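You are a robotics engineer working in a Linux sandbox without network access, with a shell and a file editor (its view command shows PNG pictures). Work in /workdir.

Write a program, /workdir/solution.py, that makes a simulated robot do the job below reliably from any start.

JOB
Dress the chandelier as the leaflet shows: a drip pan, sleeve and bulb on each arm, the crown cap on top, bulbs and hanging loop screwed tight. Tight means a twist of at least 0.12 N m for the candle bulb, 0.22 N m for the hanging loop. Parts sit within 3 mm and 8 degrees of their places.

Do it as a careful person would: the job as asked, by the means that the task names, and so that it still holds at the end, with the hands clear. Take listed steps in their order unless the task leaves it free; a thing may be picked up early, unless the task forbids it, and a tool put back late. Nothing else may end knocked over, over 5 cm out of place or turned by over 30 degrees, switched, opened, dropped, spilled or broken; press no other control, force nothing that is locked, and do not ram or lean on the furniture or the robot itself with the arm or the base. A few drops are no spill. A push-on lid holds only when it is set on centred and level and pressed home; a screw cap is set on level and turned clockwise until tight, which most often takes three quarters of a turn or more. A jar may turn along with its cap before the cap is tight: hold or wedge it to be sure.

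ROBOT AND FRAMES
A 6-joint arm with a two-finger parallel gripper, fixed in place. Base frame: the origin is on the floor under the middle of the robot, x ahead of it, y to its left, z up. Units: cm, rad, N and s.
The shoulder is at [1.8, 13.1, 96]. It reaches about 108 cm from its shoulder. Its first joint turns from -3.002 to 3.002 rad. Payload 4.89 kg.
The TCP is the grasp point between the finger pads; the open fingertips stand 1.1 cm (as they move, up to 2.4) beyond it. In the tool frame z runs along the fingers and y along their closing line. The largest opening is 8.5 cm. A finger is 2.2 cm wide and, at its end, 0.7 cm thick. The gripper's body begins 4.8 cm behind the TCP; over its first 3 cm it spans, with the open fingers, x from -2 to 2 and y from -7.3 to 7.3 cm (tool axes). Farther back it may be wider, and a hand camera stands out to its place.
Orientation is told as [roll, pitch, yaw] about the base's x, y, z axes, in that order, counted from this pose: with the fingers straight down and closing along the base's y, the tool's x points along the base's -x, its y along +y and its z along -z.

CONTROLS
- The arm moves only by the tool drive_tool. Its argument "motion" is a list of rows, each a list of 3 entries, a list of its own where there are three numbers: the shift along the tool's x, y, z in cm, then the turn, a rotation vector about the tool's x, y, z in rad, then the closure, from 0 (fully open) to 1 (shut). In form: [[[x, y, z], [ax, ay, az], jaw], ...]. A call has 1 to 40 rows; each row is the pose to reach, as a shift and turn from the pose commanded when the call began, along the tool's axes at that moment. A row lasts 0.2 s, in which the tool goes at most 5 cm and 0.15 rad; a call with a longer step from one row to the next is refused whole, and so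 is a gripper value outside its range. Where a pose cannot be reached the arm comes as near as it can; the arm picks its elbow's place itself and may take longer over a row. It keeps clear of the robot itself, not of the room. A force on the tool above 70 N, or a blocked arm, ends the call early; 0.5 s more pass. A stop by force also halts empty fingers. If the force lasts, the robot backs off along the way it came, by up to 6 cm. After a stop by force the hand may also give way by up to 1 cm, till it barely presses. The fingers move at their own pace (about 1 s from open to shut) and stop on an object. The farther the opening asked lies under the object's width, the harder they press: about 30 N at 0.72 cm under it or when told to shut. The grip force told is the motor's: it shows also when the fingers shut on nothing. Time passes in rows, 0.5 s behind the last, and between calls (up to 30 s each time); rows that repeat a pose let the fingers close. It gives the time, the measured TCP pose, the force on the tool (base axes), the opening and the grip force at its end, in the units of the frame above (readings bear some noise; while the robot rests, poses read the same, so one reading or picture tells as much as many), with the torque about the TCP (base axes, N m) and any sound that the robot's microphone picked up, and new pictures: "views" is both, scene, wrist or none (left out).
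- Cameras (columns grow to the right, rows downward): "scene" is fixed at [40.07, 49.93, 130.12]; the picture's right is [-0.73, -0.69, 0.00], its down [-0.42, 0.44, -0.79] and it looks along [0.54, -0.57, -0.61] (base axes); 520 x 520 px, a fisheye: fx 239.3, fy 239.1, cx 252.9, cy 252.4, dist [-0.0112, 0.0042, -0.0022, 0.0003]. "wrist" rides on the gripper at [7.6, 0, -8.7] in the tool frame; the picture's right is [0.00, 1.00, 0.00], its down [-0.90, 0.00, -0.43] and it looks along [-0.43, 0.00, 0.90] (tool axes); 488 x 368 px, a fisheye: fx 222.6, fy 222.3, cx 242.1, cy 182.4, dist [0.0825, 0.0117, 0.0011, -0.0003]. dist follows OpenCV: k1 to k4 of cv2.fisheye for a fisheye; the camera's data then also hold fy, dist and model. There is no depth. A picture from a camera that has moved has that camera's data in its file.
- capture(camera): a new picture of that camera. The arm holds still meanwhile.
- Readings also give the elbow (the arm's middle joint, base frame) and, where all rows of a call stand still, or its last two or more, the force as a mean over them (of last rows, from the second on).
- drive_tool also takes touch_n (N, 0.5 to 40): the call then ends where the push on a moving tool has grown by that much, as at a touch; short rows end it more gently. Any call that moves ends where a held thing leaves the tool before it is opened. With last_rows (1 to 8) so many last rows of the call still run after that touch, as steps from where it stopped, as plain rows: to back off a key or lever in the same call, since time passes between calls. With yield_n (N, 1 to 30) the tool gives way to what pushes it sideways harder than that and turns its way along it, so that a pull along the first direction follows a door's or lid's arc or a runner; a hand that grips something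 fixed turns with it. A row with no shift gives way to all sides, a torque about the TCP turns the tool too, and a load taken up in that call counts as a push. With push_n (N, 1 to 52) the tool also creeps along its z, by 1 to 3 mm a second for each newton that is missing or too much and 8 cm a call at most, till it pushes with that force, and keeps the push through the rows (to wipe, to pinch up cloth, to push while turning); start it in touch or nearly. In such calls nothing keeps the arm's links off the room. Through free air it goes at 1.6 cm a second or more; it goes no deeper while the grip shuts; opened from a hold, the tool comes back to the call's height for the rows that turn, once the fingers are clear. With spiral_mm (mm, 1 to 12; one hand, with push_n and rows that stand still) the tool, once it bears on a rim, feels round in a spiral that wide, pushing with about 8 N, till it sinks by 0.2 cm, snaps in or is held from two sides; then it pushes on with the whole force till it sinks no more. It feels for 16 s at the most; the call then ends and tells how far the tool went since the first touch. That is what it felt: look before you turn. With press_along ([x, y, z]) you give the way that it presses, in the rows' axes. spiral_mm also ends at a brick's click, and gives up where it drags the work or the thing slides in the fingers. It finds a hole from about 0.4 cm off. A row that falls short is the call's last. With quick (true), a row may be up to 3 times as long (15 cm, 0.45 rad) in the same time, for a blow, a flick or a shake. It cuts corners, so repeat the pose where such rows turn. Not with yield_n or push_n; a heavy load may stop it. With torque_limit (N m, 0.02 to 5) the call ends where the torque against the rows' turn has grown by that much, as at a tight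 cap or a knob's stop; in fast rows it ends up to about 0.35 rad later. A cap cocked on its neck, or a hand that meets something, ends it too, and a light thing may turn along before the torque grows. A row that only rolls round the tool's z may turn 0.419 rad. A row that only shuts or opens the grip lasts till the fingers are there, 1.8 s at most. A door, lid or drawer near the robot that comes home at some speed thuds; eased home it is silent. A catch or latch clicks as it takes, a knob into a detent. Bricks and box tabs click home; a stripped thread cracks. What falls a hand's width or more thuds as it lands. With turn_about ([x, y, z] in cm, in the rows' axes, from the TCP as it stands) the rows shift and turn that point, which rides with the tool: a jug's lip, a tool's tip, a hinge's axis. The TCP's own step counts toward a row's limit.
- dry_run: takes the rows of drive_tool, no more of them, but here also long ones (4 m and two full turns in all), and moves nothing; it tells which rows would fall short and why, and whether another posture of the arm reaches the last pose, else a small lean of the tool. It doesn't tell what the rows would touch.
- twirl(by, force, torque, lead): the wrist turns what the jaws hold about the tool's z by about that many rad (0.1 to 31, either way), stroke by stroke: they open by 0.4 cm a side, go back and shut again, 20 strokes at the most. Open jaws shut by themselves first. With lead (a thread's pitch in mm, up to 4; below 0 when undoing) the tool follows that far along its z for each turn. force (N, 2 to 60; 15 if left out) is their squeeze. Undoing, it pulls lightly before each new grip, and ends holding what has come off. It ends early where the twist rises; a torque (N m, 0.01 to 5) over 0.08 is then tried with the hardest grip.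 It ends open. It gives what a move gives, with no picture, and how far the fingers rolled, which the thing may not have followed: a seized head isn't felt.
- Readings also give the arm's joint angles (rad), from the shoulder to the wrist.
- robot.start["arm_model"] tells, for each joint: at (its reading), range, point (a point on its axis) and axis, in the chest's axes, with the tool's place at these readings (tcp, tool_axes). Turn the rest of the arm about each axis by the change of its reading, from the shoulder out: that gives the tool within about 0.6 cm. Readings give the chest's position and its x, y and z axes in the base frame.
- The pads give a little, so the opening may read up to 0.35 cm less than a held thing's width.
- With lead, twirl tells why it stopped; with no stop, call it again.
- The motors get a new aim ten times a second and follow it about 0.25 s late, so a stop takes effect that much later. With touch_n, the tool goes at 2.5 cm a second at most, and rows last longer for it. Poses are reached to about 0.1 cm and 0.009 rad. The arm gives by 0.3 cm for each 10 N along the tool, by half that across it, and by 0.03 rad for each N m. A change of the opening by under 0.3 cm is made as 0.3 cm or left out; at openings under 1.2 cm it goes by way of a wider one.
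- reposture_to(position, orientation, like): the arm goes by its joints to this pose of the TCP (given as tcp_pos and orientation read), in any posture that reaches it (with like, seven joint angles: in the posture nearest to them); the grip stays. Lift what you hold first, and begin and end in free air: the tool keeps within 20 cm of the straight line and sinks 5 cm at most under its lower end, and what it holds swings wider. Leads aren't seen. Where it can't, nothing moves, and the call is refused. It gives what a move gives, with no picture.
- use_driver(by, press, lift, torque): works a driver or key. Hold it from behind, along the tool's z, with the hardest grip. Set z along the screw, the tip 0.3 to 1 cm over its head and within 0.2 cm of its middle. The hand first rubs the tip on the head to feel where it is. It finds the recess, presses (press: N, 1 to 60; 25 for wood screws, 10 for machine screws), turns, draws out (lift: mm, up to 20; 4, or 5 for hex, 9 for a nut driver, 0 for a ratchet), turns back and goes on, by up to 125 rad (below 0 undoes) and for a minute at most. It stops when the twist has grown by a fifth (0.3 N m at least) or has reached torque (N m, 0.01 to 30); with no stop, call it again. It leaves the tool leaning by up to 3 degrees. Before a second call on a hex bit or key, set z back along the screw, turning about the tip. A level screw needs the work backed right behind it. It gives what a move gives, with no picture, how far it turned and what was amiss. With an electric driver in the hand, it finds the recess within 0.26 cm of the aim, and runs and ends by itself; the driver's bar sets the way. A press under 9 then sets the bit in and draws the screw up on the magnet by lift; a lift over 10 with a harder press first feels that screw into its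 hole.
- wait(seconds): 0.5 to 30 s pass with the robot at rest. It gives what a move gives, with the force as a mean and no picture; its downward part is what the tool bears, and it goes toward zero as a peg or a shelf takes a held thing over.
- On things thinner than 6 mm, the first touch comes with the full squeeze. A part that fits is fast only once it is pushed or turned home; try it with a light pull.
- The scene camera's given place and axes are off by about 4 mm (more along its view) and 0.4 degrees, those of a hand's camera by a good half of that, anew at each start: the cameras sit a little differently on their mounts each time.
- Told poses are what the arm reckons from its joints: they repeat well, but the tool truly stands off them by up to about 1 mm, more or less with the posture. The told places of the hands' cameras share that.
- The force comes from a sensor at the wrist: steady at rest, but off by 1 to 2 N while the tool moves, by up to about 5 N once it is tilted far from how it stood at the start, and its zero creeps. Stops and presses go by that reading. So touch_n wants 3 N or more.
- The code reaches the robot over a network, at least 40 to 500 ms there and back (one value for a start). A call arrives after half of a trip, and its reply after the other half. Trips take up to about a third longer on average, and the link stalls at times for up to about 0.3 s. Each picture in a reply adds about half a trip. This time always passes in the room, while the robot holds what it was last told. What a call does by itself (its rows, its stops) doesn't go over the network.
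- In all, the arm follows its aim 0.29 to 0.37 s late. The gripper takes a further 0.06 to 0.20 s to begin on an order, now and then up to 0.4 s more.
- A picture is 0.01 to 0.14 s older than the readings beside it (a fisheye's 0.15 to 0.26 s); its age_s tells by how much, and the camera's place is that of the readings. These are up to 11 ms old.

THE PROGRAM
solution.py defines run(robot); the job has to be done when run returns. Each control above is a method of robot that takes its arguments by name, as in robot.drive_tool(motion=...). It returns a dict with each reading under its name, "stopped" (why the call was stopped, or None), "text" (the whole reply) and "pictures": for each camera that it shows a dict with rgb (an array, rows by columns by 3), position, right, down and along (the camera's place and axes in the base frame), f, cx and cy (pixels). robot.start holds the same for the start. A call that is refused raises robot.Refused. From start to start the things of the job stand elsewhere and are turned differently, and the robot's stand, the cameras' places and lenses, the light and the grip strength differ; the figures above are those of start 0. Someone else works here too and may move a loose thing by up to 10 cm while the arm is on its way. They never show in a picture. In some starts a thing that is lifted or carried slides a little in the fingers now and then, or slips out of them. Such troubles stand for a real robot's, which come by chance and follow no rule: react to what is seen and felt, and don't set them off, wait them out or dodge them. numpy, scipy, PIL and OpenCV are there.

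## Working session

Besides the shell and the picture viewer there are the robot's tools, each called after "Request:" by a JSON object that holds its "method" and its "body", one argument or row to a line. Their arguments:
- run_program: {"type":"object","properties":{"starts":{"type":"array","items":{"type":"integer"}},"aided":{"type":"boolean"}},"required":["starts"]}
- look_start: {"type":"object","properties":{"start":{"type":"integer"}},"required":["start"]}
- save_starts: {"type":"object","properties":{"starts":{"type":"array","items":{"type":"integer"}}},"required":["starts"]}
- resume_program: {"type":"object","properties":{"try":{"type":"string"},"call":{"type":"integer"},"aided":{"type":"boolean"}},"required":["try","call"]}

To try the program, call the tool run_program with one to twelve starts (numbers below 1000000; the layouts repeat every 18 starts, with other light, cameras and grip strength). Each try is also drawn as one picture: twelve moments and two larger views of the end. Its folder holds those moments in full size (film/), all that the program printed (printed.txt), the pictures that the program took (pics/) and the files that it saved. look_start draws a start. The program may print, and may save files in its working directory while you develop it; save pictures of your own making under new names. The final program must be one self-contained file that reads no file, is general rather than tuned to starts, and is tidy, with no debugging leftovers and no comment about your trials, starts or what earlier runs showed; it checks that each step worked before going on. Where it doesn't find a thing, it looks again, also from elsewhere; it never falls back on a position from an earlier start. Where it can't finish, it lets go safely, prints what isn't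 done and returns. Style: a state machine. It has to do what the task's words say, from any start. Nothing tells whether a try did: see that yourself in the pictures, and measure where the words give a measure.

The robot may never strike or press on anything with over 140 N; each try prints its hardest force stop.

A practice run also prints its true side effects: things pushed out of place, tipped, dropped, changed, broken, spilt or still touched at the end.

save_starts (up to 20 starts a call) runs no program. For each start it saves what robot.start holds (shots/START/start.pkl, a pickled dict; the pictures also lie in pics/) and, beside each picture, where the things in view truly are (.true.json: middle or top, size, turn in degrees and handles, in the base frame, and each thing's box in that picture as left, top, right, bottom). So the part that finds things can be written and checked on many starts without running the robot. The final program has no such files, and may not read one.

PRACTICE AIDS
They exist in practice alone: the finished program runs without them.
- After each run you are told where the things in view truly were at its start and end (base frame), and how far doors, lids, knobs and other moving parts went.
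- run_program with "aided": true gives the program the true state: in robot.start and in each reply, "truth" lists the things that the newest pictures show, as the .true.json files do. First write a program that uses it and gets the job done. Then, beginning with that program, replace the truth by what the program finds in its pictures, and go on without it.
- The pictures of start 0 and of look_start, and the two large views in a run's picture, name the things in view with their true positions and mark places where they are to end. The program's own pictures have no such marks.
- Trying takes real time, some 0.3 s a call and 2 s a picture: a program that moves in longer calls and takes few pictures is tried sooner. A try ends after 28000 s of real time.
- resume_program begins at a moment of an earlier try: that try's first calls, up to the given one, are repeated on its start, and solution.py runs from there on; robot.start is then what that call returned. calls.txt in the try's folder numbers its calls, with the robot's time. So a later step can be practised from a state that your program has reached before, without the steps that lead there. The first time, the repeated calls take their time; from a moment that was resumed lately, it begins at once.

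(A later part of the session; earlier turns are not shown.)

```bash
cd /workdir/dev; cat src/10_head.py src/55_plan.py
```

```text
"""Dresses a four-light chandelier: drip pans, sleeves, bulbs, crown cap, hanging loop, in the leaflet's order.

The wrist camera surveys the table and calibrates itself on the chandelier. Each part is then measured, picked,
measured again in the hand, put on and checked; bulbs and loop are turned until the wrist feels them tight.
Lengths are in cm, angles in rad, all in the base frame unless a name says otherwise.
"""
import copy
import itertools
import math
from collections import namedtuple
from dataclasses import dataclass, field

import cv2
import numpy as np
from scipy.spatial import cKDTree
from scipy.spatial.transform import Rotation

UP = np.array([0., 0., 1.])
TABLE = 74.0


# ---------------------------------------------------------------- geometry

def unit(v):
    return v / np.linalg.norm(v, axis=-1, keepdims=True)


def heading(angle):
    return np.array([math.cos(angle), math.sin(angle), 0.])


def bearing(v):
    return math.atan2(v[1], v[0])


def turn(vector):
    return Rotation.from_rotvec(vector).as_matrix()


def turn_of(matrix):
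    return Rotation.from_matrix(matrix).as_rotvec()


def axes(z, x):
    """The frame with this z axis whose x axis is nearest to x."""
    z = unit(np.asarray(z, float))
    x = unit(x - z * (x @ z))
    return np.column_stack([x, np.cross(z, x), z])


def shortest_turn(a, b):
    """The rotation that takes direction a to direction b."""
    normal = np.cross(a, b)
    sine = np.linalg.norm(normal)
    return turn(normal / max(sine, 1e-9) * math.atan2(sine, a @ b))


def hand_axes(azimuth, tilt=0., roll=0.):
    """Tool axes: the camera looks toward azimuth, the fingers swing that way by tilt, and the jaws slope by roll."""
    angles = np.stack(np.broadcast_arrays(roll, -tilt, azimuth), -1)
    return Rotation.from_euler('xyz', angles).as_matrix() * (-1, 1, -1)


class Pose(namedtuple('Pose', 'p R')):
    """A place p and axes R (as columns), or a whole array of them."""

    @staticmethod
    def stack(poses):
        return Pose(np.array([a.p for a in poses]), np.array([a.R for a in poses]))

    def at(self, index):
        return Pose(self.p[index], self.R[index])

    def __mul__(self, other):
        return Pose(self.p + (self.R @ other.p[..., None])[..., 0], self.R @ other.R)

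    def inverse(self):
        return Pose(-self.R.T @ self.p, self.R.T)

    def apply(self, points):
        return points @ self.R.T + self.p

    def moved(self, shift):
        p = self.p + shift
        return Pose(p, np.broadcast_to(self.R, p.shape + (3,)).copy())

    def turned(self, rotation, about):
        return Pose(about + rotation @ (self.p - about), rotation @ self.R)

    def blend(self, other, share):
        return Pose(self.p + share * (other.p - self.p), self.R @ turn(share * turn_of(self.R.T @ other.R)))

    def gap(self, other):
        """Distance and angle to another pose."""
        return np.linalg.norm(other.p - self.p), np.linalg.norm(turn_of(self.R.T @ other.R))


def along(poses, step, angle):
    """The straight legs between poses, cut into pieces no longer than step and angle; without the first pose."""
    cut = []
    for a, b in zip(poses, poses[1:]):
        distance, swing = a.gap(b)
        n = max(1, math.ceil(distance / step), math.ceil(swing / angle))
        cut += [a.blend(b, i / n) for i in range(1, n)] + [b]
    return cut


def nearest(poses, pose):
    """The index of the one among poses that is most like pose."""
    return int(np.argmin([np.dot(a.gap(pose), (1, 10)) for a in poses]))


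class Kinematics:
    """Closed-form model of the six-joint arm, sized from the robot's own description."""
    LIVE = [0, 1, 3, 4, 5, 6]
    # The number and radius of the spheres along upper arm, elbow, forearm and the three wrist housings.
    LINKS = [(6, 7.), (2, 7.), (13, 6.4), (5, 4.7), (6, 4.7), (6, 4.5)]
    RADII = np.concatenate([[radius] * count for count, radius in LINKS])
    NEAR_HAND = np.s_[17:23]        # those of them that the hand and its camera can fold back onto

    def __init__(self, start):
        model = start['arm_model']
        point, axis = np.array(model['point'])[self.LIVE], np.array(model['axis'])[self.LIVE]
        self.low, self.high = np.array(model['range'])[self.LIVE].T
        self.origin = np.array(start['chest position']) + point[0]

        def across(v):
            return np.linalg.norm(v - axis[1] * (v @ axis[1]))
        wrist = point[4] + axis[4] * ((point[5] - point[4]) @ axis[4])
        self.upper, self.fore = across(point[2] - point[1]), across(point[3] - point[2])
        self.side = (wrist - point[0]) @ axis[1]
        self.link = across(wrist - point[3])
        self.hand = np.linalg.norm(np.array(model['tcp']) - wrist)

    def chain(self, q):
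        """For joint angles (n, 6): the tool's poses, and the centres (n, m, 3) of the spheres that enclose the arm."""
        zero = np.zeros(len(q))
        out = np.stack([np.cos(q[:, 0]), np.sin(q[:, 0]), zero], 1)
        side = np.stack([-out[:, 1], out[:, 0], zero], 1)

        def lean(a):
            return out * np.sin(a)[:, None] + UP * np.cos(a)[:, None]
        pitch = q[:, 1] + q[:, 2] - q[:, 3]
        elbow = self.origin + self.upper * lean(q[:, 1])
        end = elbow + self.fore * lean(q[:, 1] + q[:, 2])
        link = lean(pitch + np.pi / 2)
        knee = end + self.side * side
        wrist = knee + self.link * link
        z = lean(pitch + np.pi) * np.sin(q[:, 4:5]) + side * np.cos(q[:, 4:5])
        x = -link * np.cos(q[:, 5:]) - np.cross(z, link) * np.sin(q[:, 5:])
        links = [((self.origin + elbow) / 2 + 13.8 * side, elbow + 13.8 * side), (elbow + 10 * side, elbow + 4 * side),
                 (elbow + .6 * side, end + .6 * side + 1.4 * unit(end - elbow)), (end, knee),
                 (knee - 3.5 * link, wrist), (wrist - 3.5 * z, wrist + 12 * z)]
        centres = np.hstack([np.linspace(a, b, count, axis=1) for (a, b), (count, _) in zip(links, self.LINKS)])
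        return Pose(wrist + self.hand * z, np.stack([x, np.cross(z, x), z], 2)), centres

    def solve(self, poses):
        """Joint angles (n, 6) for poses, and how far (rad) each stays from limits and singular postures."""
        p, R = poses.p.reshape(-1, 3), poses.R.reshape(-1, 3, 3)
        x, z = R[:, :, 0], R[:, :, 2]
        w = p - self.hand * z - self.origin
        flat = np.maximum(np.hypot(w[:, 0], w[:, 1]), self.side + 1e-6)
        q1 = np.arctan2(w[:, 1], w[:, 0]) - np.arcsin(self.side / flat)
        out = np.stack([np.cos(q1), np.sin(q1), 0 * q1], 1)
        q5 = np.arccos(np.clip(z[:, 1] * out[:, 0] - z[:, 0] * out[:, 1], -1, 1))
        pitch = np.arctan2(-(z * out).sum(1), -z[:, 2])
        link = out * np.cos(pitch)[:, None] - UP * np.sin(pitch)[:, None]
        q6 = np.arctan2(-(x * np.cross(z, link)).sum(1), -(x * link).sum(1))
        w = w - self.link * link
        r, h = (w * out).sum(1), w[:, 2]
        bend = (r * r + h * h - self.upper ** 2 - self.fore ** 2) / (2 * self.upper * self.fore)
        q3 = np.arccos(np.clip(bend, -1, 1))
        q2 = np.arctan2(r, h) - np.arctan2(self.fore * np.sin(q3), self.upper + self.fore * np.cos(q3))
        q = np.stack([q1, q2, q3, q2 + q3 - pitch, q5, q6], 1)
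        slack = np.minimum(q - self.low, self.high - q).min(1) - .04
        return q, np.minimum.reduce([slack, q3 - .15, 2.55 - q3, q5 - .35, np.pi - .35 - q5])

    def outward(self, point):
        """The azimuth in which the arm points when the hand is over this point."""
        w = point[:2] - self.origin[:2]
        return bearing(w) - math.asin(min(1., self.side / np.linalg.norm(w)))


# ---------------------------------------------------------------- planning

class Space:
    """How far arm, hand and load (spheres in the tool frame) stay clear of everything; and ways through it all."""
    TIGHT, SAFE, FREE, ROOMY = .2, .45, 1.4, 2.

    def __init__(self, kinematics, world, *without):
        self.kinematics, self.world = kinematics, world
        self.spheres = world.spheres(*without)
        self.tree, self.radii = cKDTree(self.spheres[:, :3]), np.append(self.spheres[:, 3], 0)
        self.floor = TABLE if world.table else TABLE + 28

    def to_walls(self, points):
        """The distance to the wall behind the table and to what stands beside it."""
        if not self.world.table:
            return np.full(points.shape[:-1], np.inf)
        x, y, z = np.moveaxis((points - self.world.table.p) @ self.world.table.R, -1, 0)
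        return np.minimum(self.world.half[1] - y, np.maximum(self.world.half[0] - abs(x), z - 16))

    def to_things(self, points, reach):
        distance, index = self.tree.query(points, 3, distance_upper_bound=reach + 2 * self.ROOMY)
        return (distance - self.radii[index]).min(-1)

    def clearance(self, poses, opening, load=None):
        """One figure for each pose; below zero where something touches or the arm cannot reach."""
        q, slack = self.kinematics.solve(poses)
        result, points = np.full(len(q), -9.), np.vstack([corners(*box) for box in hand_boxes(opening)])
        reached = np.flatnonzero(slack > -.04)
        for batch in (reached[i:i + 200] for i in range(0, len(reached), 200)):
            (p, R), arm = self.kinematics.chain(q[batch])
            hand = points @ R.swapaxes(1, 2) + p[:, None]
            lowest = hand[..., 2].min(1)
            clear = [.6 + 60 * slack[batch], hand_gap(Pose(p, R), opening, self.spheres), self.to_walls(hand).min(1),
                     hand[:, points[:, 2] < -3, 2].min(1) - self.floor - .5,
                     (np.minimum.reduce([self.to_things(arm, 7.), self.to_walls(arm), arm[..., 2] - self.floor])
                      - Kinematics.RADII).min(1)]
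            folded = np.linalg.norm(hand[:, -40:, None] - arm[:, None, Kinematics.NEAR_HAND], axis=3)
            clear.append(2 * (folded.min((1, 2)) - 5))
            if load is not None:
                held = load[:, :3] @ R.swapaxes(1, 2) + p[:, None]
                gap = (self.to_things(held, 1.8) - load[:, 3]).min(1)
                clear.append(np.interp(gap, (-.12, 0, self.FREE, 3), (-1, self.SAFE, self.FREE, 3)))
                lowest = np.minimum(lowest, (held[..., 2] - load[:, 3]).min(1) + .4)
            # The fingertips and the load may come close to the table, but do not count as free there.
            clear.append(np.interp(lowest - self.floor, (0, .12, 4, 6), (-1, .8, self.FREE, self.ROOMY)))
            result[batch] = np.minimum.reduce(clear)
        return result.reshape(poses.p.shape[:-1])

    def way_out(self, pose, opening, load=None):
        """Poses that lead in straight legs from a tight place into the open, coming no closer to anything; or None."""
        back, steps = -pose.R[:, 2], np.append(np.arange(0, 6, .5), np.arange(6, 24))
        if load is not None:
            # A part may brush what it already rests against.
            room = self.to_things(pose.apply(load[:, :3]), 1.8)
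            load = np.column_stack([load[:, :3], np.minimum(load[:, 3], room - .04)])
        need, lift = min(self.TIGHT, self.clearance(pose, opening, load) - .04), UP * (0. if load is None else .6)
        ways = unit(np.array([back, back + UP, UP] if load is None else [UP, back + UP, back]))
        poses = pose.moved(lift + steps[:, None] * ways[:, None])
        clear = self.clearance(poses, opening, load)
        worst = np.minimum.accumulate(clear, 1)
        cost = (.04 * steps + .05 * np.arange(3)[:, None] - 2 * np.minimum(worst, .8) - clear
                - np.minimum(clear, 1).cumsum(1) / (1 + np.arange(len(steps))))
        cost[(worst < max(need, min(worst[0, 0] - .1, self.SAFE))) | (clear < self.FREE) | (steps < 5)] = np.inf
        if np.isfinite(cost).any():
            return [pose.moved(lift), poses.at(np.unravel_index(cost.argmin(), cost.shape))]
        return self.wriggle(pose, opening, load, min(need - .05, 0))

    def wriggle(self, pose, opening, load, need):
        """Climbs toward more room by small random steps, keeping the best paths; straightens the first to get out."""
        chance, paths, worst = self.world.chance, [[pose]], np.array([self.ROOMY])
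        for count in range(90):
            parent = chance.integers(len(paths), size=250)
            ends, size = Pose.stack([path[-1] for path in paths]).at(parent), min(.3 + .02 * count, 1.)
            lever = ends.R[:, :, 2] * chance.choice([0, 0, 12, 24], (250, 1))
            swings = turn(chance.normal(size=(250, 3)) * .02 * size * (count > 3 or load is None))
            shifts = unit(chance.normal((0, 0, .3), 1, (250, 3))) * min(size, .8) * chance.choice([.3, 1], (250, 1))
            poses = Pose(ends.p - lever + shifts, swings) * Pose(lever, ends.R)
            clear, away = self.clearance(poses, opening, load), np.linalg.norm(poses.p - pose.p, axis=1)
            worst = np.minimum(worst[parent], clear)
            score = clear + worst + .1 * away + .03 * poses.p[:, 2] + chance.normal(0, .05, 250)
            best = [i for i in np.argsort(-score)[:25] if clear[i] >= need]
            if not best:
                return None
            paths, worst = [paths[parent[i]] + [poses.at(i)] for i in best], worst[best]
            if clear[best[0]] >= self.FREE + .2 and away[best[0]] >= 5:
                return self.straightened(paths[0], opening, load)[1:]
        return None

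    def straightened(self, path, opening, load):
        """The path without the corners that can be cut at no loss of room."""
        clear, kept = self.clearance(Pose.stack(path), opening, load), [0]

        def roomy(i, k):
            cut = Pose.stack([path[i].blend(path[k], (n - i) / (k - i)) for n in range(i, k)])
            return (self.clearance(cut, opening, load) >= np.minimum(clear[i:k], .9) - .05).all()
        while kept[-1] < len(path) - 1:
            last = kept[-1]
            kept.append(next((k for k in range(len(path) - 1, last + 1, -2) if roomy(last, k)), last + 1))
        return [path[i] for i in kept]

    def eased(self, path, opening, thing):
        """A tight path bent to leave most room, above all round a part that a touch may upset, and in slow steps."""
        chance, poses = self.world.chance, Pose.stack(path[:1] + along(path, .25, .02))
        part = np.vstack([thing.spheres, np.insert(thing.pose.apply(thing.shape.pieces[0][1]), 3, 0, axis=1)])
        places, spare = np.arange(len(poses.p)), .45 if thing.shape is SLEEVE and thing.symmetric else .25
        freedom = np.minimum(np.minimum(places, places[::-1]) / 3, 1)

        def pinch(ways):
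            row = Pose(ways.p.reshape(-1, 3), ways.R.reshape(-1, 3, 3))
            room = np.minimum(self.clearance(row, opening), hand_gap(row, opening, part) - spare)
            return np.exp(-room / .08).reshape(ways.p.shape[:-1])
        now = pinch(poses)
        if now.max() < .2:
            return path
        for size in np.geomspace(.25, .04, 80):
            middles = chance.choice(places, (20, 1), p=now / now.sum()) + chance.normal(0, 2, (20, 1))
< truncated lines 300-405 >
...= grip.least) & (abs(pitch) <= grip.most) & (abs(roll) <= grip.skew))
        sound &= hand_gap(poses, grip.width + .3, thing.spheres) > -.05
        return poses.at(sound), cost[sound] + (not grip.firm), ways[sound]

    def picks(self, thing, grips, rounds):
        """Ways to close the fingers on a part without touching anything else, the best first.

        A grid of grips is refined in some rounds by scattering new ones round those with most room."""
        space, chance, found = self.space(thing), self.world.chance, []
        either_end = thing.shape is SLEEVE and thing.pose.R[2, 2] < .7
        parts = [thing.pose, reversed_pose(SLEEVE, thing.pose)] if either_end else [thing.pose]
        grid = np.array(list(itertools.product(range(0, 360, 10), range(-150, 151, 10), [0], [0], [1.2])), float)

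        def room(poses, width, gap):
            own = hand_gap(poses, width + gap, thing.spheres) + .15
            return np.minimum(space.clearance(poses, width + gap), np.where(own > .25, own + .25, own))

        for part, grip in itertools.product(parts, grips):
            poses, cost, ways = self.grip_poses(thing, part, grip, grid)
            for spread in np.geomspace(1, .06, rounds if len(ways) else 0):
                ways = ways[np.argsort(.4 / rounds * cost - np.minimum(room(poses, grip.width, .7), .8))]
                distinct = np.sort(np.unique(ways[:, :2] // (15, 45), axis=0, return_index=True)[1])
                best = ways[distinct[:int(3 + 57 * spread)]]
                scatter = chance.normal(size=(900 // len(best), *best.shape)) * (10, 10, .6 * grip.skew, .5, .5)
                poses, cost, ways = self.grip_poses(thing, part, grip, np.vstack([best, *(best + scatter * spread)]))
            for gap in (1.8, 1.1, .7)[:3 if len(ways) else 0]:
                total = cost + self.strain(poses, room(poses, grip.width, gap)) + .3 / gap
                found += [Pick(total[i], thing, part, grip, ways[i, 1], poses.at(i), grip.width + gap)
                          for i in np.flatnonzero(np.isfinite(total))]
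        return sorted(found, key=lambda pick: pick.cost)

    def with_ways(self, pick, goal):
        """The pick with its ways out, dearer where the part brushes something; None if it cannot get to the goal."""
        space, load = self.space(pick.thing), placed(pick.pose.inverse(), pick.thing.spheres)
        empty = self.space().way_out(pick.pose, pick.opening)
        laden = empty and space.way_out(pick.pose, pick.grip.width, load)
        if not laden or not space.route(laden[-1], goal, pick.grip.width, load):
            return None
        path = np.array([pose.apply(load[:, :3]) for pose in along([pick.pose] + laden, .3, .03)])
        brushes = ((space.to_things(path, 1.8) - load[:, 3]).min(1) < .1).sum()
        return pick._replace(cost=pick.cost + brushes * (.1 if pick.grip.firm else .3), empty=empty, laden=laden)

    def deliveries(self, thing, held, width):
        """Ways to put a part, held in this pose in the tool frame, on a post; the best first."""
        space, mount, found = self.space(thing), MOUNTS[thing.shape], []
        load = placed(held, thing.shape.spheres)
        turns = Pose(np.zeros((36, 3)), turn(np.outer(np.arange(36) * np.pi / 18, UP))) * held.inverse()
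        ahead = unit(np.cross(turns.R[:, :, 1], UP))
        heights = np.append(mount.rest + np.arange(3) * .5, np.linspace(mount.rest, mount.entry + .8, 4)[1:])
        levels = range(3 if thing.shape is PAN else 1)      # a pan may be let go a little above its seat
        for spot in self.world.posts(thing.shape):
            poses = turns.moved(spot + heights[:, None, None] * UP)
            clear = np.minimum(space.clearance(poses, width + 1.6), space.clearance(poses, width) + .6)
            release = np.array([self.strain(poses.at(i), clear[i:].min(0)) + .2 * i for i in levels])
            looks = poses.at(-1).moved(np.array([3.5, 1.5, 0])[:, None, None] * ahead + 1.8 * UP)
            look = self.strain(looks, space.clearance(looks, width, load) - .6) + np.array([0, .5, 1])[:, None]
            q = self.kinematics.solve(Pose.stack([poses.at(0), looks.at(0)]))[0].reshape(2, -1, 6)
            cost = np.where(abs(q[0] - q[1]).max(1) < 1.5, release.min(0) + look.min(0), np.inf)
            found += [Delivery(cost[i], spot, looks.at((look[:, i].argmin(), i)), poses.at((-1, i)),
                               poses.at((release[:, i].argmin(), i))) for i in np.flatnonzero(np.isfinite(cost))]
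        return sorted(found, key=lambda delivery: delivery.cost)

    def set_downs(self, thing, held, width):
        """Ways to lay a held part on a free place of the table, turned so that it is easy to take again.

        A part that lay upside down is stood on edge, so far over that it falls the right way up."""
        space, table, grip, found = self.space(thing), self.world.table, thing.grips[0], []
        tool = thing.pose * held.inverse()
        if thing.upturned:
            tilted = hand_axes(0, np.radians(sorted(range(-90, 91), key=abs)))
            enough = (tilted @ held.R)[:, 2, 2] > math.cos(TOPPLES[thing.shape])
            if not enough.any():
                return []
            tool = Pose(tool.p, tilted[enough.argmax()])
        part = Thing(thing.shape, tool * held)
        body = tool.apply(np.vstack([corners(*box) for box in hand_boxes(OPEN)[-5:]]))
        foot = np.append(part.middle[:2], min(part.lowest, body[:, 2].min() - 1.1) if thing.upturned else part.lowest)
        spots = table.apply(np.array(list(itertools.product(range(-48, 49, 3), range(-24, 25, 3), [0.]))))
        room = cKDTree(space.spheres[:, :2]).query(spots[:, :2])[0]
        reach, inside, carried = (np.linalg.norm((spots - point)[:, :2], axis=1)
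                                  for point in (self.kinematics.origin, self.world.chandelier.pose.p, thing.middle))
        bad = (np.maximum(12 - room, 0) / 2 + np.maximum(abs(reach - 64) - 10, 0) / 8 + np.maximum(24 - inside, 0) / 3
               + carried / 100)
        pitch = math.radians(grip.best if part.pose.R[2, 2] > .7 else max(grip.best, 45))
        for i in np.argsort(bad)[:12]:
            laid = part.pose.moved(spots[i] - foot)
            parts = Pose.stack([laid.turned(turn(UP * yaw), spots[i]) for yaw in np.arange(18) * np.pi / 9])
            x, y, _ = ((.1 * heading(self.kinematics.outward(spots[i])) - UP) @ parts.R).T
            again = parts * Pose(grip.frame.p, hand_axes(np.arctan2(y, x), pitch)) * station(-1.4)
            poses = parts * held.inverse()
            down, above, later = (self.strain(p, space.clearance(p.moved(UP * .3), width + 1.6))
                                  for p in (poses, poses.moved(6 * UP), again))
            cost = bad[i] + down + above + np.minimum(later, 5)
            found += [Delivery(cost[k], spots[i], *(poses.at(k).moved(UP * z) for z in (6, 1, 0)))
                      for k in np.flatnonzero(np.isfinite(cost))]
        return sorted(found, key=lambda delivery: delivery.cost)

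    def fetch(self, thing, aside=False, grips=None):
        """The best pick from which a part can go straight onto the chandelier, or be set aside; else None."""
        if thing.shape in TOPPLES and thing.leaning and not aside:
            return None
        best, limit = None, np.inf if aside else self.AWKWARD
        grips = grips or [grip for grip in thing.grips if grip.firm or aside]
        for rounds, enough in ((0, 3), (8, 5), (24, 0))[:3 if aside else 2]:
            tried = []
            for pick in self.picks(thing, grips, rounds):
                if pick.cost >= limit - .2:
                    break
                alike = [np.dot(pick.pose.gap(pose), (.3, 1)) < .15 or abs(pick.pitch - pitch) < 5
                         for grip, pose, pitch in tried if grip is pick.grip]
                if len(alike) > 9 // len(grips) + 1 or any(alike):
                    continue
                held = pick.pose.inverse() * pick.part
                ends = (self.set_downs if aside else self.deliveries)(thing, held, pick.grip.width)
                cost = pick.cost + (ends[0].cost * (not aside) if ends else np.inf)
                whole = cost < limit and self.with_ways(pick._replace(cost=cost), ends[0].look)
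                tried.append((pick.grip, pick.pose, np.nan if aside or cost < limit and not whole else pick.pitch))
                if whole and whole.cost < limit:
                    best, limit = whole, whole.cost
            if best and best.cost < enough:
                break
        return best

    def blockers(self, thing):
        """The loose parts that stand in the way of the best grip on this one."""
        world = copy.copy(self.world)
        world.loose = [thing]
        pick = Planner(self.kinematics, world).fetch(thing, aside=True)
        if not pick:
            return []
        poses = Pose.stack(along([pick.pose] + pick.empty, .5, .05))
        arm = self.kinematics.chain(self.kinematics.solve(poses)[0])[1]
        arm = np.column_stack([arm.reshape(-1, 3), np.tile(Kinematics.RADII, len(arm))])
        return [t for t in self.world.loose if t is not thing
                and min(hand_gap(poses, pick.opening, t.spheres).min(), touching(arm, t.spheres)) < .7]

    def shoves(self, thing):
        """Free ways over the table to where a part can be taken, the surest first, as paths for the end of a sleeve.

        The sleeve leads a pan by its dish, and pushes any other part from behind; a bulb goes best sideways."""
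        world, space, start = copy.copy(self.world), self.space(thing), thing.middle * (1, 1, 0) + UP * TABLE
        shifts = [distance * heading(angle) for distance in range(6, 25, 3) for angle in np.arange(24) * np.pi / 12]
        for shift in sorted(shifts, key=lambda v: np.linalg.norm(v) + abs(v @ thing.pose.R[:, 2])):
            way, steps = unit(shift), np.arange(round(np.linalg.norm(shift)) + 2)
            moved = Thing(thing.shape, thing.pose.moved(shift))
            swept = thing.spheres[:, :3] + steps[2:, None, None] * way
            if not world.on_table(moved.middle, 7) or (space.to_things(swept, 1.8) < thing.spheres[:, 3]).any():
                continue
            world.loose = [moved if t is thing else t for t in self.world.loose]
            if any(pick.cost < 4.5 for pick in Planner(self.kinematics, world).picks(moved, thing.grips, 0)):
                behind = np.insert(start + UP - np.arange(0, 9, .25)[:, None] * way, 3, 2.2, axis=1)
                back = next(i / 4 for i, end in enumerate(behind) if touching(end[None], thing.spheres) > 0)
                yield start + UP * .45 + (steps - back * (thing.shape is not PAN))[:, None] * way

    def pull(self, thing, points, sleeve, held):
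        """Poses that bring the end of a held sleeve down at a part and lead it along these points; or None."""
        space, chance, load = self.space(thing, sleeve), self.world.chance, placed(held, SLEEVE.spheres)
        parts = hand_axes(*chance.uniform((-np.pi, -1, -1), (np.pi, 1, 1), (6000, 3)).T) * (1, -1, -1)
        paths, worst, steepest = [[]] * len(parts), np.full(len(parts), Space.FREE), .72 if thing.shape is PAN else .85
        for count, point in enumerate([points[0]] * 9 + list(points)):
            slope = np.hypot(parts[:, 0, 2], parts[:, 1, 2])
            # A slanting sleeve pushes with the low side of its rim.
            ends = point + 1.26 * slope[:, None] * UP - parts[:, :, 2] * (1, 1, 0) * (thing.shape is not PAN)
            poses = Pose(ends, parts) * held.inverse()
            clear = np.where(slope < steepest, space.clearance(poses, HOOKS[0].width, load), -9)
            if clear.max() < min(count - 6, 0) * .6:
                return None
            worst = np.minimum(worst, clear) if count > 8 else worst
            best = np.argsort(-clear - 2 * worst + chance.normal(0, .03, len(clear)))[:60]
            paths = [paths[i] + [poses.at(i)] * (count > 8) for i in best] * 15
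            parts = turn(chance.normal(0, .03 if count > 5 else .1, (len(paths), 3))) @ np.tile(parts[best], (15, 1, 1))
            parts[:60], worst = poses.R[best] @ held.R, np.tile(worst[best], 15)
        way = worst[0] > 0 and self.space(sleeve).way_out(paths[0][0], HOOKS[0].width, load)
        return way[::-1] + paths[0] if way else None

    def tow(self, thing):
        """For a part that is out of reach: the pick of a sleeve to move it with, if any, and the path of its end."""
        sleeves, shoves = [t for t in self.world.loose if t.shape is SLEEVE and t is not thing], None
        for hook in HOOKS:
            pick = next(filter(None, (self.fetch(sleeve, True, [hook]) for sleeve in sleeves)), None)
            shoves = list(itertools.islice(self.shoves(thing), 8)) if pick and shoves is None else shoves
            for points in shoves if pick else ():
                if self.pull(thing, points, pick.thing, pick.pose.inverse() * pick.part):
                    return pick, points
        return None, None

    def arc(self, thing):
        """The best clockwise arc for turning a part on its post: tool poses a notch apart, about zero; or None."""
        space, thread, arcs = self.space(thing), THREADS[thing.shape], []
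        azimuths = self.kinematics.outward(thing.pose.p) + np.pi - np.arange(2 * NOTCHES) * 2 * np.pi / NOTCHES
        for tilt in np.radians(thread.tilts):
            R = hand_axes(azimuths, tilt)
            poses = Pose(thing.pose.p + UP * (thread.height + 1.25) - (fingertip(thread.width) - 1.25) * R[:, :, 2], R)
            q, slack = self.kinematics.solve(poses)
            clear = space.clearance(poses.moved(np.array([.6, -.9])[:, None, None] * UP), thread.clearing).min(0)
            free = (clear > .5) & (slack > .03)
            breaks = np.flatnonzero(~free[1:] | ~free[:-1] | (abs(np.diff(q, axis=0)).max(1) > .2)) + 1
            run = max(np.split(np.arange(len(free)), breaks), key=len)
            if len(run) > NOTCHES * (.55 if thing.shape is LOOP else .08):
                arcs.append((.55 * NOTCHES / len(run) + 2 * tilt, poses.at(run).moved(-thing.pose.p)))
        return min(arcs, key=lambda arc: arc[0])[1] if arcs else None

    def cornered(self, thing):
        """Whether a part will be hard to take once its turn has come and it is the last of its kind."""
        world = copy.copy(self.world)
        world.fitted = list(world.fitted)
        for shape in ORDER[len(world.fitted):ORDER.index(thing.shape) + ORDER.count(thing.shape) - 1]:
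            spot = min(world.posts(shape), key=lambda p: np.linalg.norm(p - thing.middle))
            world.fitted.append(Thing(shape, UPRIGHT.moved(spot + UP * MOUNTS[shape].home)))
        world.loose = [t for t in world.loose if t is thing or ORDER.index(t.shape) > ORDER.index(thing.shape)]
        later = Planner(self.kinematics, world)
        if later.fetch(thing):
            return False
        pick = later.fetch(thing, aside=True)
        return not pick or pick.cost > self.EASY
```

```bash
cd /workdir/dev; cat src/20_hand.py src/30_shapes.py; sed -n 110,225p src/55_plan.py
```

```text
# ---------------------------------------------------------------- the hand

OPEN = 8.5
PAD = 1.1           # half the width of a finger pad


def fingertip(opening):
    """How far the fingertips stand beyond the TCP; the linkage pushes them out as it closes."""
    return math.sqrt(5.71 ** 2 - (opening / 2 - .54) ** 2) - 3.19


def hand_boxes(opening):
    """Boxes (n, 2, 3: low and high corner) that enclose the gripper and its camera, in the tool frame."""
    h, tip = opening / 2, fingertip(opening)
    wide = 6.4 + .12 * opening
    finger = [[(-PAD, h, tip - 1.6), (PAD, h + .8, tip)],
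              [(-1.3, h, tip - 4.2), (1.3, h + 1.45, tip - 1.6)],
              [(-2, h, -4.8), (2, h + 3.2, tip - 4)],
              [(-1.45, h, -4.8), (1.45, (h + 3.2 + wide) / 2, -3.1)]]
    mirrored = [[(a[0], -b[1], a[2]), (b[0], -a[1], b[2])] for a, b in finger]
    body = [[(-2, -h - 2.8, -9.9), (2, h + 2.8, -4.8)],
            [(-1.45, -wide, -9.9), (1.45, wide, -4.8)],
            [(-5.9, -2.2, -12.8), (3.3, 2.2, -6.4)],
            [(3.3, -1., -13.2), (7., 1., -10.5)],
            [(6.3, -1.6, -12.2), (10.2, 1.6, -8.2)]]
    return np.array(finger + mirrored + body)


def hand_gap(poses, opening, spheres):
    """How far the hand stays from some spheres in each of a row of poses, up to a few cm."""
    gap, boxes, middles = np.full(len(poses.p), 3.), hand_boxes(opening), poses.p - 4 * poses.R[:, :, 2]
    spheres = spheres[((spheres[:, :3] > middles.min(0) - 17) & (spheres[:, :3] < middles.max(0) + 17)).all(1)]
    local = np.float32(spheres[:, :3]) @ np.float32(poses.R) - np.float32(poses.p[:, None] @ poses.R)
    x, y, z = local[..., 0], local[..., 1], local[..., 2]
    pose, sphere = np.nonzero((abs(x - 2) < 11) & (abs(y) < 10.5) & (abs(z + 5.5) < 11))
    x, y, z = (abs(v[pose, sphere] - np.float32((low + high) / 2)[:, None]) - np.float32((high - low) / 2)[:, None]
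               for v, (low, high) in zip((x, y, z), boxes.T))
    outside = np.sqrt(np.maximum(x, 0) ** 2 + np.maximum(y, 0) ** 2 + np.maximum(z, 0) ** 2)
    np.minimum.at(gap, pose, (outside + np.minimum(np.maximum(np.maximum(x, y), z), 0)).min(0) - spheres[sphere, 3])
    return gap
# ---------------------------------------------------------------- the things

def lathe(*profile, at=(0, 0)):
    """Points on the surface of revolution with these (radius, height) corners."""
    a = np.linspace(0, 2 * np.pi, 40, endpoint=False)
    return np.vstack([np.column_stack([at[0] + r * np.cos(a), at[1] + r * np.sin(a), 0 * a + z]) for r, z in profile])


def corners(low, high):
    return np.array(list(itertools.product(*zip(low, high))), float)


def hoop(radius, z, size, n):
    """Spheres (rows of x, y, z, radius) round a level circle."""
    return np.array([[*(radius * heading(2 * np.pi * i / n))[:2], z, size] for i in range(n)])


def beads(*path):
    """Overlapping spheres along a path of (x, y, z, radius)."""
    path = np.array(path, float)
    return np.vstack([np.linspace(a, b, 2 + int(np.linalg.norm((b - a)[:3]) / min(a[3], b[3])), endpoint=False)
                      for a, b in zip(path, path[1:])] + [path[-1:]])


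def slab(length, width, top, size):
    """Spheres that fill a plate up to its top."""
    x, y = (np.linspace(size * .8 - s / 2, s / 2 - size * .8, round(s / size / 1.3)) for s in (length, width))
    return np.array([[a, b, top - size * .85, size] for a in x for b in y])


def placed(pose, spheres):
    return np.column_stack([pose.apply(spheres[:, :3]), spheres[:, 3]])


def fourfold(spheres):
    return np.vstack([placed(Pose(np.zeros(3), turn(UP * i * np.pi / 2)), spheres) for i in range(4)])


# A shape has convex pieces, each with its colour, for its outline; spheres for clearance; and its ways of resting.
# A part's own z is its axis, and its origin is the end that goes on first.
@dataclass(eq=False)
class Shape:
    name: str
    pieces: list
    spheres: np.ndarray
    rests: list = field(default_factory=list)


UPRIGHT = Pose(np.zeros(3), np.eye(3))


def upside_down(height):
    return Pose(UP * height, turn([np.pi, 0, 0]))


def lying(middle, height, droop=0.):
    """Resting along x, with the axis at this height at its middle."""
    R = turn([0, np.pi / 2 + droop, 0]) @ turn(UP * np.pi / 2)
    return Pose(UP * height - R @ (UP * middle), R)


GLASS = [(.9, 2.2), (1.42, 3.3), (1.68, 4.3), (1.74, 5.15), (1.66, 6.1), (1.42, 7.2), (.92, 8.5), (.28, 9.6), (.1, 9.7)]
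RING = placed(Pose(UP * 3.9, turn([np.pi / 2, 0, 0])), hoop(1.695, 0, .385, 32))
BALL = np.array([heading(i * 2.4) * math.sqrt(1 - z * z) + UP * z for i, z in enumerate(np.linspace(-1, 1, 60))])

PAN = Shape('drip pan', [('bronze', lathe((1.9, 0), (2.81, .75), (2.81, 1.6)))],
            np.vstack([hoop(2.4, 1.2, .45, 24), hoop(1.6, .55, .5, 14)]), [UPRIGHT, upside_down(1.6)])
SLEEVE = Shape('candle sleeve', [('pale', lathe((1.26, 0), (1.26, 7.12)))],
               np.vstack([beads((0, 0, 1.2, 1.28), (0, 0, 5.9, 1.28)), hoop(.9, 6.8, .38, 10), hoop(.9, .3, .38, 10)]),
               [UPRIGHT, lying(3.55, 1.2)])
BULB = Shape('candle bulb', [('white', lathe(*GLASS)), ('white', lathe((.85, 1.5), (.9, 2.3))),
                             ('pale', lathe((.25, 0), (.53, .4), (.53, 1.6)))],
             beads((0, 0, .5, .58), (0, 0, 1.3, .6), (0, 0, 2.2, 1.05), (0, 0, 3.5, 1.45), (0, 0, 5.15, 1.75),
                   (0, 0, 7, 1.42), (0, 0, 8.4, .92), (0, 0, 9.3, .42)), [lying(4.85, 1.73)])
CAP = Shape('crown cap', [('bronze', lathe((2.38, 0), (2.38, .91), (.9, 1.5)))],
            np.vstack([hoop(1.98, .48, .47, 20), hoop(1.1, .9, .55, 10)]), [UPRIGHT, upside_down(1.5)])
LOOP = Shape('hanging loop', [('pale', lathe((1.4, 0), (1.4, .9), (1.15, 1.55), (.7, 2.2))),
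                              ('pale', (RING[:, None, :3] + .385 * BALL).reshape(-1, 3))],
             np.vstack([RING, hoop(.97, .45, .47, 10), [[0, 0, 1.15, 1.2]]]), [lying(3., 1., .227), UPRIGHT])
ORDER = [PAN] * 4 + [SLEEVE] * 4 + [BULB] * 4 + [CAP, LOOP]

SOCKET_RADIUS, SOCKET_TOP, STUD_TOP = 14., 15.88, 25.92
SOCKET = Shape('socket', [('dark', lathe((.9, 8.78), (.9, SOCKET_TOP)))],
               np.vstack([beads((0, 0, 9.4, .95), (0, 0, SOCKET_TOP - .9, .95)), hoop(.6, SOCKET_TOP - .3, .35, 8)]))
STUD = Shape('stud', [('brass', lathe((.47, 23.3), (.47, STUD_TOP)))],
             beads((0, 0, 23.5, .5), (0, 0, STUD_TOP - .4, .5)))
SOCKETS = Shape('sockets', [('dark', SOCKET.pieces[0][1] + SOCKET_RADIUS * heading(i * np.pi / 2)) for i in range(4)],
                fourfold(SOCKET.spheres + (SOCKET_RADIUS, 0, 0, 0)))
DIAGONAL = Pose(np.zeros(3), turn(UP * np.pi / 4))
ARM = [(2.4, 6), (3.4, 7), (4.65, 7.3), (5.7, 6.55), (8.2, 4), (9.5, 3), (11, 2.6), (12.5, 3.05), (13.4, 4.2),
       (14, 6.3), (14, 8)]
WIRE = [(7.4, 4.9), (6.5, 7.85), (5.9, 11.1), (5.4, 18.1), (4.9, 20.4), (3.75, 21.7), (2.3, 22.1)]
BRANCH = np.vstack([beads(*((r, 0, z, .48) for r, z in ARM)), beads(*((r, 0, z, .45) for r, z in WIRE)),
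                    hoop(.8, 8.4, .45, 8) + (SOCKET_RADIUS, 0, 0, 0), [[6.9, 0, .75, .58]]])
STEM = np.vstack([beads((0, 0, 1, 1.7), (0, 0, 6, 2.1)), hoop(2, 7.4, .7, 14), beads((0, 0, 8, .9), (0, 0, 21, .9)),
                  hoop(1.3, 22.5, .85, 10), hoop(1.3, 21.6, .85, 10)])
FOOT = Shape('foot', [('dark', DIAGONAL.apply(corners((-6, -6, 0), (6, 6, .6))))],
             placed(DIAGONAL, slab(12, 12, .85, .6)))
CHANDELIER = Shape('chandelier', SOCKETS.pieces + STUD.pieces + FOOT.pieces,
                   np.vstack([SOCKETS.spheres, STUD.spheres, fourfold(BRANCH), STEM, FOOT.spheres]))

BLOCK = Shape('bulb block', [('wood', corners((-14, -3, 0), (14, 3, 2.6)))],
              np.vstack([slab(28, 6, 2.6, .65), slab(28, 6, 1.4, .65)]))
BOARD = Shape('peg board', [('wood', corners((-14, -3, 0), (14, 3, 1.2)))],
              np.vstack([slab(28, 6, 1.2, .65)] + [[[x, 0, 2.1, .75]] for x in (-11, -3.65, 3.65, 11)]))
LEANING = Pose(np.array([0, 9.1, 12.7]), turn([.947, 0, 0]))
LEAFLET = Shape('leaflet', [('white', LEANING.apply(corners((-20.9, -15.6, -.1), (20.9, 15.6, 0)))),
                            ('white', corners((-20.9, 0, 0), (20.9, 18.2, .1)))],
                np.vstack([placed(LEANING, slab(42.4, 31.8, .4, 1.4)), beads((-20, 2, 0, 1.3), (-20, 17.5, 0, 1.3)),
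                           beads((20, 2, 0, 1.3), (20, 17.5, 0, 1.3))]))


def station(height, tilt=0.):
    return Pose(UP * height, turn([tilt, 0, 0]))


# A grip closes across the z axis of a frame in the part, centred on its origin unless aside says otherwise. Its pitch,
# in degrees, is the angle between the fingers and this axis, positive with the camera low: best, least and greatest.
# Skew is how many degrees the pads may be off parallel to it.
# A part goes onto the chandelier only in a firm grip; the others serve to move it out of a corner.
Grip = namedtuple('Grip', 'frame width best least most firm skew aside', defaults=(False, 0., 0.))
EYE = station(3.9, -1.798)
GRIPS = {PAN: [Grip(station(1.3), 5.55, 0, 0, 48, True), Grip(station(.4, np.pi), 5.55, 45, 0, 50)],
         SLEEVE: [Grip(station(6.), 2.5, 10, 0, 150, True, 7), Grip(station(4.4), 2.5, 45, 30, 150, True, 7)],
         BULB: [Grip(station(5.15), 3.45, 45, 0, 150, True), Grip(station(7.2), 3.3, 90, 25, 150),
                Grip(station(3.2), 3.3, 90, 25, 150), Grip(station(.3), 1.3, 90, 60, 155)],
         CAP: [Grip(station(.7), 4.7, 0, 0, 30, True), Grip(station(.9), 4.7, 30, 30, 55),
               Grip(station(.3, np.pi), 4.7, 48, 0, 55)],
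         LOOP: [Grip(station(.7), 2.6, 68, 60, 155, True), Grip(station(.3), 2.8, 110, 60, 160, skew=15),
                Grip(EYE, 4.15, 0, 0, 30), Grip(EYE, 1.45, 0, 0, 30, aside=1.4), Grip(EYE, 1.45, 0, 0, 30, aside=-1.4)]}
# A loop that stands on its nut is taken from above, with its ring between the fingers; on the stud also from the side.
STRADDLES = [Grip(station(.7), 2.6, 15, 0, 45, True), GRIPS[LOOP][0]]
# A sleeve is taken by its very end, straight or slanting, to lengthen the hand.
HOOKS = [Grip(station(6.9), 2.5, pitch, abs(pitch) - 15, abs(pitch) + 15) for pitch in (0, 40, -40, 70, -70)]

# An upturned part topples right way up when it is set on edge, tilted by no more than this.
TOPPLES = {PAN: 1.32, CAP: 1.05}

# How a part is mounted: what shows of its post; and the heights of its origin above the table where it meets the
# post, below which it is surely on, where it comes to rest, and where it ends.
Mount = namedtuple('Mount', 'post entry caught rest home')
SLEEVED = Shape('sleeved socket', [('pale', lathe((1.26, 9.4), (1.26, 16.27)))], SOCKET.spheres)
CAPPED = Shape('capped stud', STUD.pieces + [('bronze', CAP.pieces[0][1] + UP * 23.27)], STUD.spheres)
MOUNTS = {PAN: Mount(SOCKET, SOCKET_TOP, 13., 8.8, 8.8),
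          SLEEVE: Mount(SOCKET, SOCKET_TOP, 12.5, 9.15, 9.15),
          BULB: Mount(SLEEVED, 16.3, 15.95, 15.55, 14.85),
          CAP: Mount(STUD, STUD_TOP, 23.9, 23.27, 23.27),
          LOOP: Mount(CAPPED, STUD_TOP, 25.78, 25.6, 24.7)}

# How a part is screwed: the height on it that the fingertips reach down to, its width there, the openings that hold
# and clear it, the hand's tilts in degrees, the thread's lead per turn, and the twist in N m that it is given.
Thread = namedtuple('Thread', 'height width holding clearing tilts lead twist')
NOTCHES = 144       # steps of the hand in one turn
THREADS = {BULB: Thread(3.9, 3.45, 2.8, 5., (0, 8, 16, 24, 32, 40), .25, .19),
           LOOP: Thread(2.75, .77, 0., 5.5, (0,), .15, .38)}
            room = np.minimum(self.clearance(row, opening), hand_gap(row, opening, part) - spare)
            return np.exp(-room / .08).reshape(ways.p.shape[:-1])
        now = pinch(poses)
        if now.max() < .2:
            return path
        for size in np.geomspace(.25, .04, 80):
            middles = chance.choice(places, (20, 1), p=now / now.sum()) + chance.normal(0, 2, (20, 1))
            bumps = np.exp(-((places - middles) / chance.uniform(2, 8, (20, 1))) ** 2) * freedom
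            shifts, swings = bumps[..., None] * chance.normal(0, size, (2, 20, 1, 3))
            bent = Pose(poses.p + shifts, turn(swings.reshape(-1, 3) / 10).reshape(20, -1, 3, 3) @ poses.R)
            cost = np.where(np.linalg.norm(np.diff(bent.p, axis=1), axis=2).max(1)[:, None] < .4, pinch(bent), np.inf)
            best = cost.sum(1).argmin()
            if cost[best].sum() < now.sum():
                poses, now = bent.at(best), cost[best]
        return path[:1] + along([poses.at(i) for i in places], .15, .012)

    def leg(self, a, b):
        """Poses along the straight line between two sets of joint angles."""
        n = 2 + int(abs(b - a) @ (90, 90, 60, 30, 30, 12) / 1.5)
        return self.kinematics.chain(np.linspace(a, b, n))[0]

    def route(self, start, goal, opening, load=None):
        """Legs in joint space from one pose to another that keep well clear, as arrays of poses; or None.

        Where the straight way is barred, trees of detours grow upward from both ends until a leg joins them."""
        ends, chance = Pose.stack([start, goal]), self.world.chance
        trees, at_ends = [[[q]] for q in self.kinematics.solve(ends)[0]], self.clearance(ends, opening, load)

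        def free(poses):
            away = np.linalg.norm(poses.p - ends.p[:, None], axis=2)
            need = np.minimum((np.maximum(at_ends, 0)[:, None] - .15 + .08 * away).min(0), margin)
            over_table = load is None or self.world.on_table(poses.p, inset) | (away.min(0) < 12)
            low = poses.p[:, 2] < max(TABLE + 70, *ends.p[:, 2] + 10)
            return (self.clearance(poses, opening, load) >= need) & over_table & low | (away[0] < 1)

        def passable(one, other):
            poses = self.leg(one, other)
            return free(poses.at(np.s_[::6])).all() and free(poses).all()

        def highest(tree):
            heights = self.kinematics.chain(np.array([path[-1] for path in tree]))[0].p[:, 2]
            return [tree[i] for i in np.argsort(chance.normal(0, 4, len(tree)) - np.minimum(heights, TABLE + 36))[:9]]

        def branches(tree, end, first):
            if first:
                inward = unit((self.kinematics.origin - end.p) * (1, 1, 0))
                shifts = np.array([UP * up + inward * pull for up in (7, 14, 22, 32) for pull in (0, 8, 20)])
                paths = [tree[0] + [q] for q in self.kinematics.solve(end.moved(shifts))[0]]
            else:
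                paths = [path + [path[-1] + chance.normal((0, -.08, 0, 0, 0, 0), (.08, .08, .12, .2, .2, .4)) * size]
                         for size in chance.choice([.2, .5, 1, 2], 20) for path in highest(tree)]
            paths = itertools.compress(paths, free(self.kinematics.chain(np.array([path[-1] for path in paths]))[0]))
            return list(itertools.islice((path for path in paths if passable(*path[-2:])), 8))

        # Round by round, less room is asked for, and a load may pass nearer to the table's edge.
        rounds = np.linspace((self.FREE, 4), (.8, -4), 24) if at_ends[1] >= self.SAFE else ()
        for count, (margin, inset) in enumerate(rounds):
            pairs = sorted(itertools.product(*map(highest, trees)),
                           key=lambda pair: (abs(np.diff(pair[0] + pair[1][::-1], axis=0)) @ (3, 3, 2, 1, 1, .3)).sum())
            way, legs = next((out + back[::-1] for out, back in pairs if passable(out[-1], back[-1])), None), []
            while way:
                skip = next((k for k in range(len(way) - 1, 1, -1) if count > 1 and passable(way[0], way[k])), 1)
                legs, way = legs + [self.leg(way[0], way[skip])], way[skip:]
                if len(way) == 1:
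                    return legs
            for tree, end in zip(trees, (start, goal)):
                tree += branches(tree, end, count == 0)
        return None


# A pick has the tool's pose and opening, and the ways out from there with the hand empty and laden.
# A delivery has the tool's poses for looking, for hovering and for letting go.
Pick = namedtuple('Pick', 'cost thing part grip pitch pose opening empty laden', defaults=(None, None))
Delivery = namedtuple('Delivery', 'cost spot look hover release')


class Planner:
    """Chooses how parts are taken, where they go, and how the hand turns them."""
    AWKWARD = 4.5       # a part that costs more than this to fit is first set aside
    EASY = 1.5          # if setting it aside will cost no more than this, that can wait for its turn

    def __init__(self, kinematics, world):
        self.kinematics, self.world = kinematics, world

    def space(self, *without):
        return Space(self.kinematics, self.world, *without)

    def strain(self, poses, clearance):
        """The cost of a tight place, of an awkward posture, and of repeating a failure."""
        slack, rise = self.kinematics.solve(poses)[1].reshape(clearance.shape), poses.R[..., 2, 2]
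        cost = np.interp(clearance, (-.1, Space.TIGHT, .8), (7.8, 2.4, 0))
        cost += 4 * np.maximum(.2 - slack, 0) + .6 * (1 + rise) ** 2
        for failed in self.world.failed:
            near, aligned = np.linalg.norm(poses.p - failed.p, axis=-1) < 3, (poses.R * failed.R).sum((-1, -2)) > 2.75
            cost += 2 * (near & aligned)
        return np.where((clearance >= -.1) & (rise < .1), cost, np.inf)

    @staticmethod
    def grip_poses(thing, part, grip, ways):
        """Tool poses and their costs for rows of azimuth, pitch, roll, offset across the pads and depth in them."""
        azimuth, pitch, roll, offset, depth = ways.T
        frame = part * grip.frame
        R = frame.R @ hand_axes(*np.radians([azimuth, pitch, roll]))
        x, y, z = R[:, 2].T
        across = np.clip(offset - .5 * x, -.75, .75)
        below = abs(x) * PAD + x * across + abs(y) * (grip.width / 2 + 1.3) - y * grip.aside
        bite = np.minimum((frame.p[2] - TABLE - .17 - below) / np.maximum(-z, .01), depth)
        shift = np.column_stack([-across, 0 * x + grip.aside, bite - fingertip(grip.width)])
        poses = Pose(frame.p, R) * Pose(shift, np.eye(3))
        cost = (2 * abs(pitch - grip.best) / grip.most + 4 * abs(y) + abs(roll) / max(.7 * grip.skew, 1)
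                + 1.5 * abs(offset) + 1.2 - bite)
        sound = ((bite > .25) & (z < -.3) & (abs(y) < (.15 if thing.shape is LOOP else .55)) & (depth < 1.21)
                 & (abs(pitch) >= grip.least) & (abs(pitch) <= grip.most) & (abs(roll) <= grip.skew))
        sound &= hand_gap(poses, grip.width + .3, thing.spheres) > -.05
        return poses.at(sound), cost[sound] + (not grip.firm), ways[sound]
```

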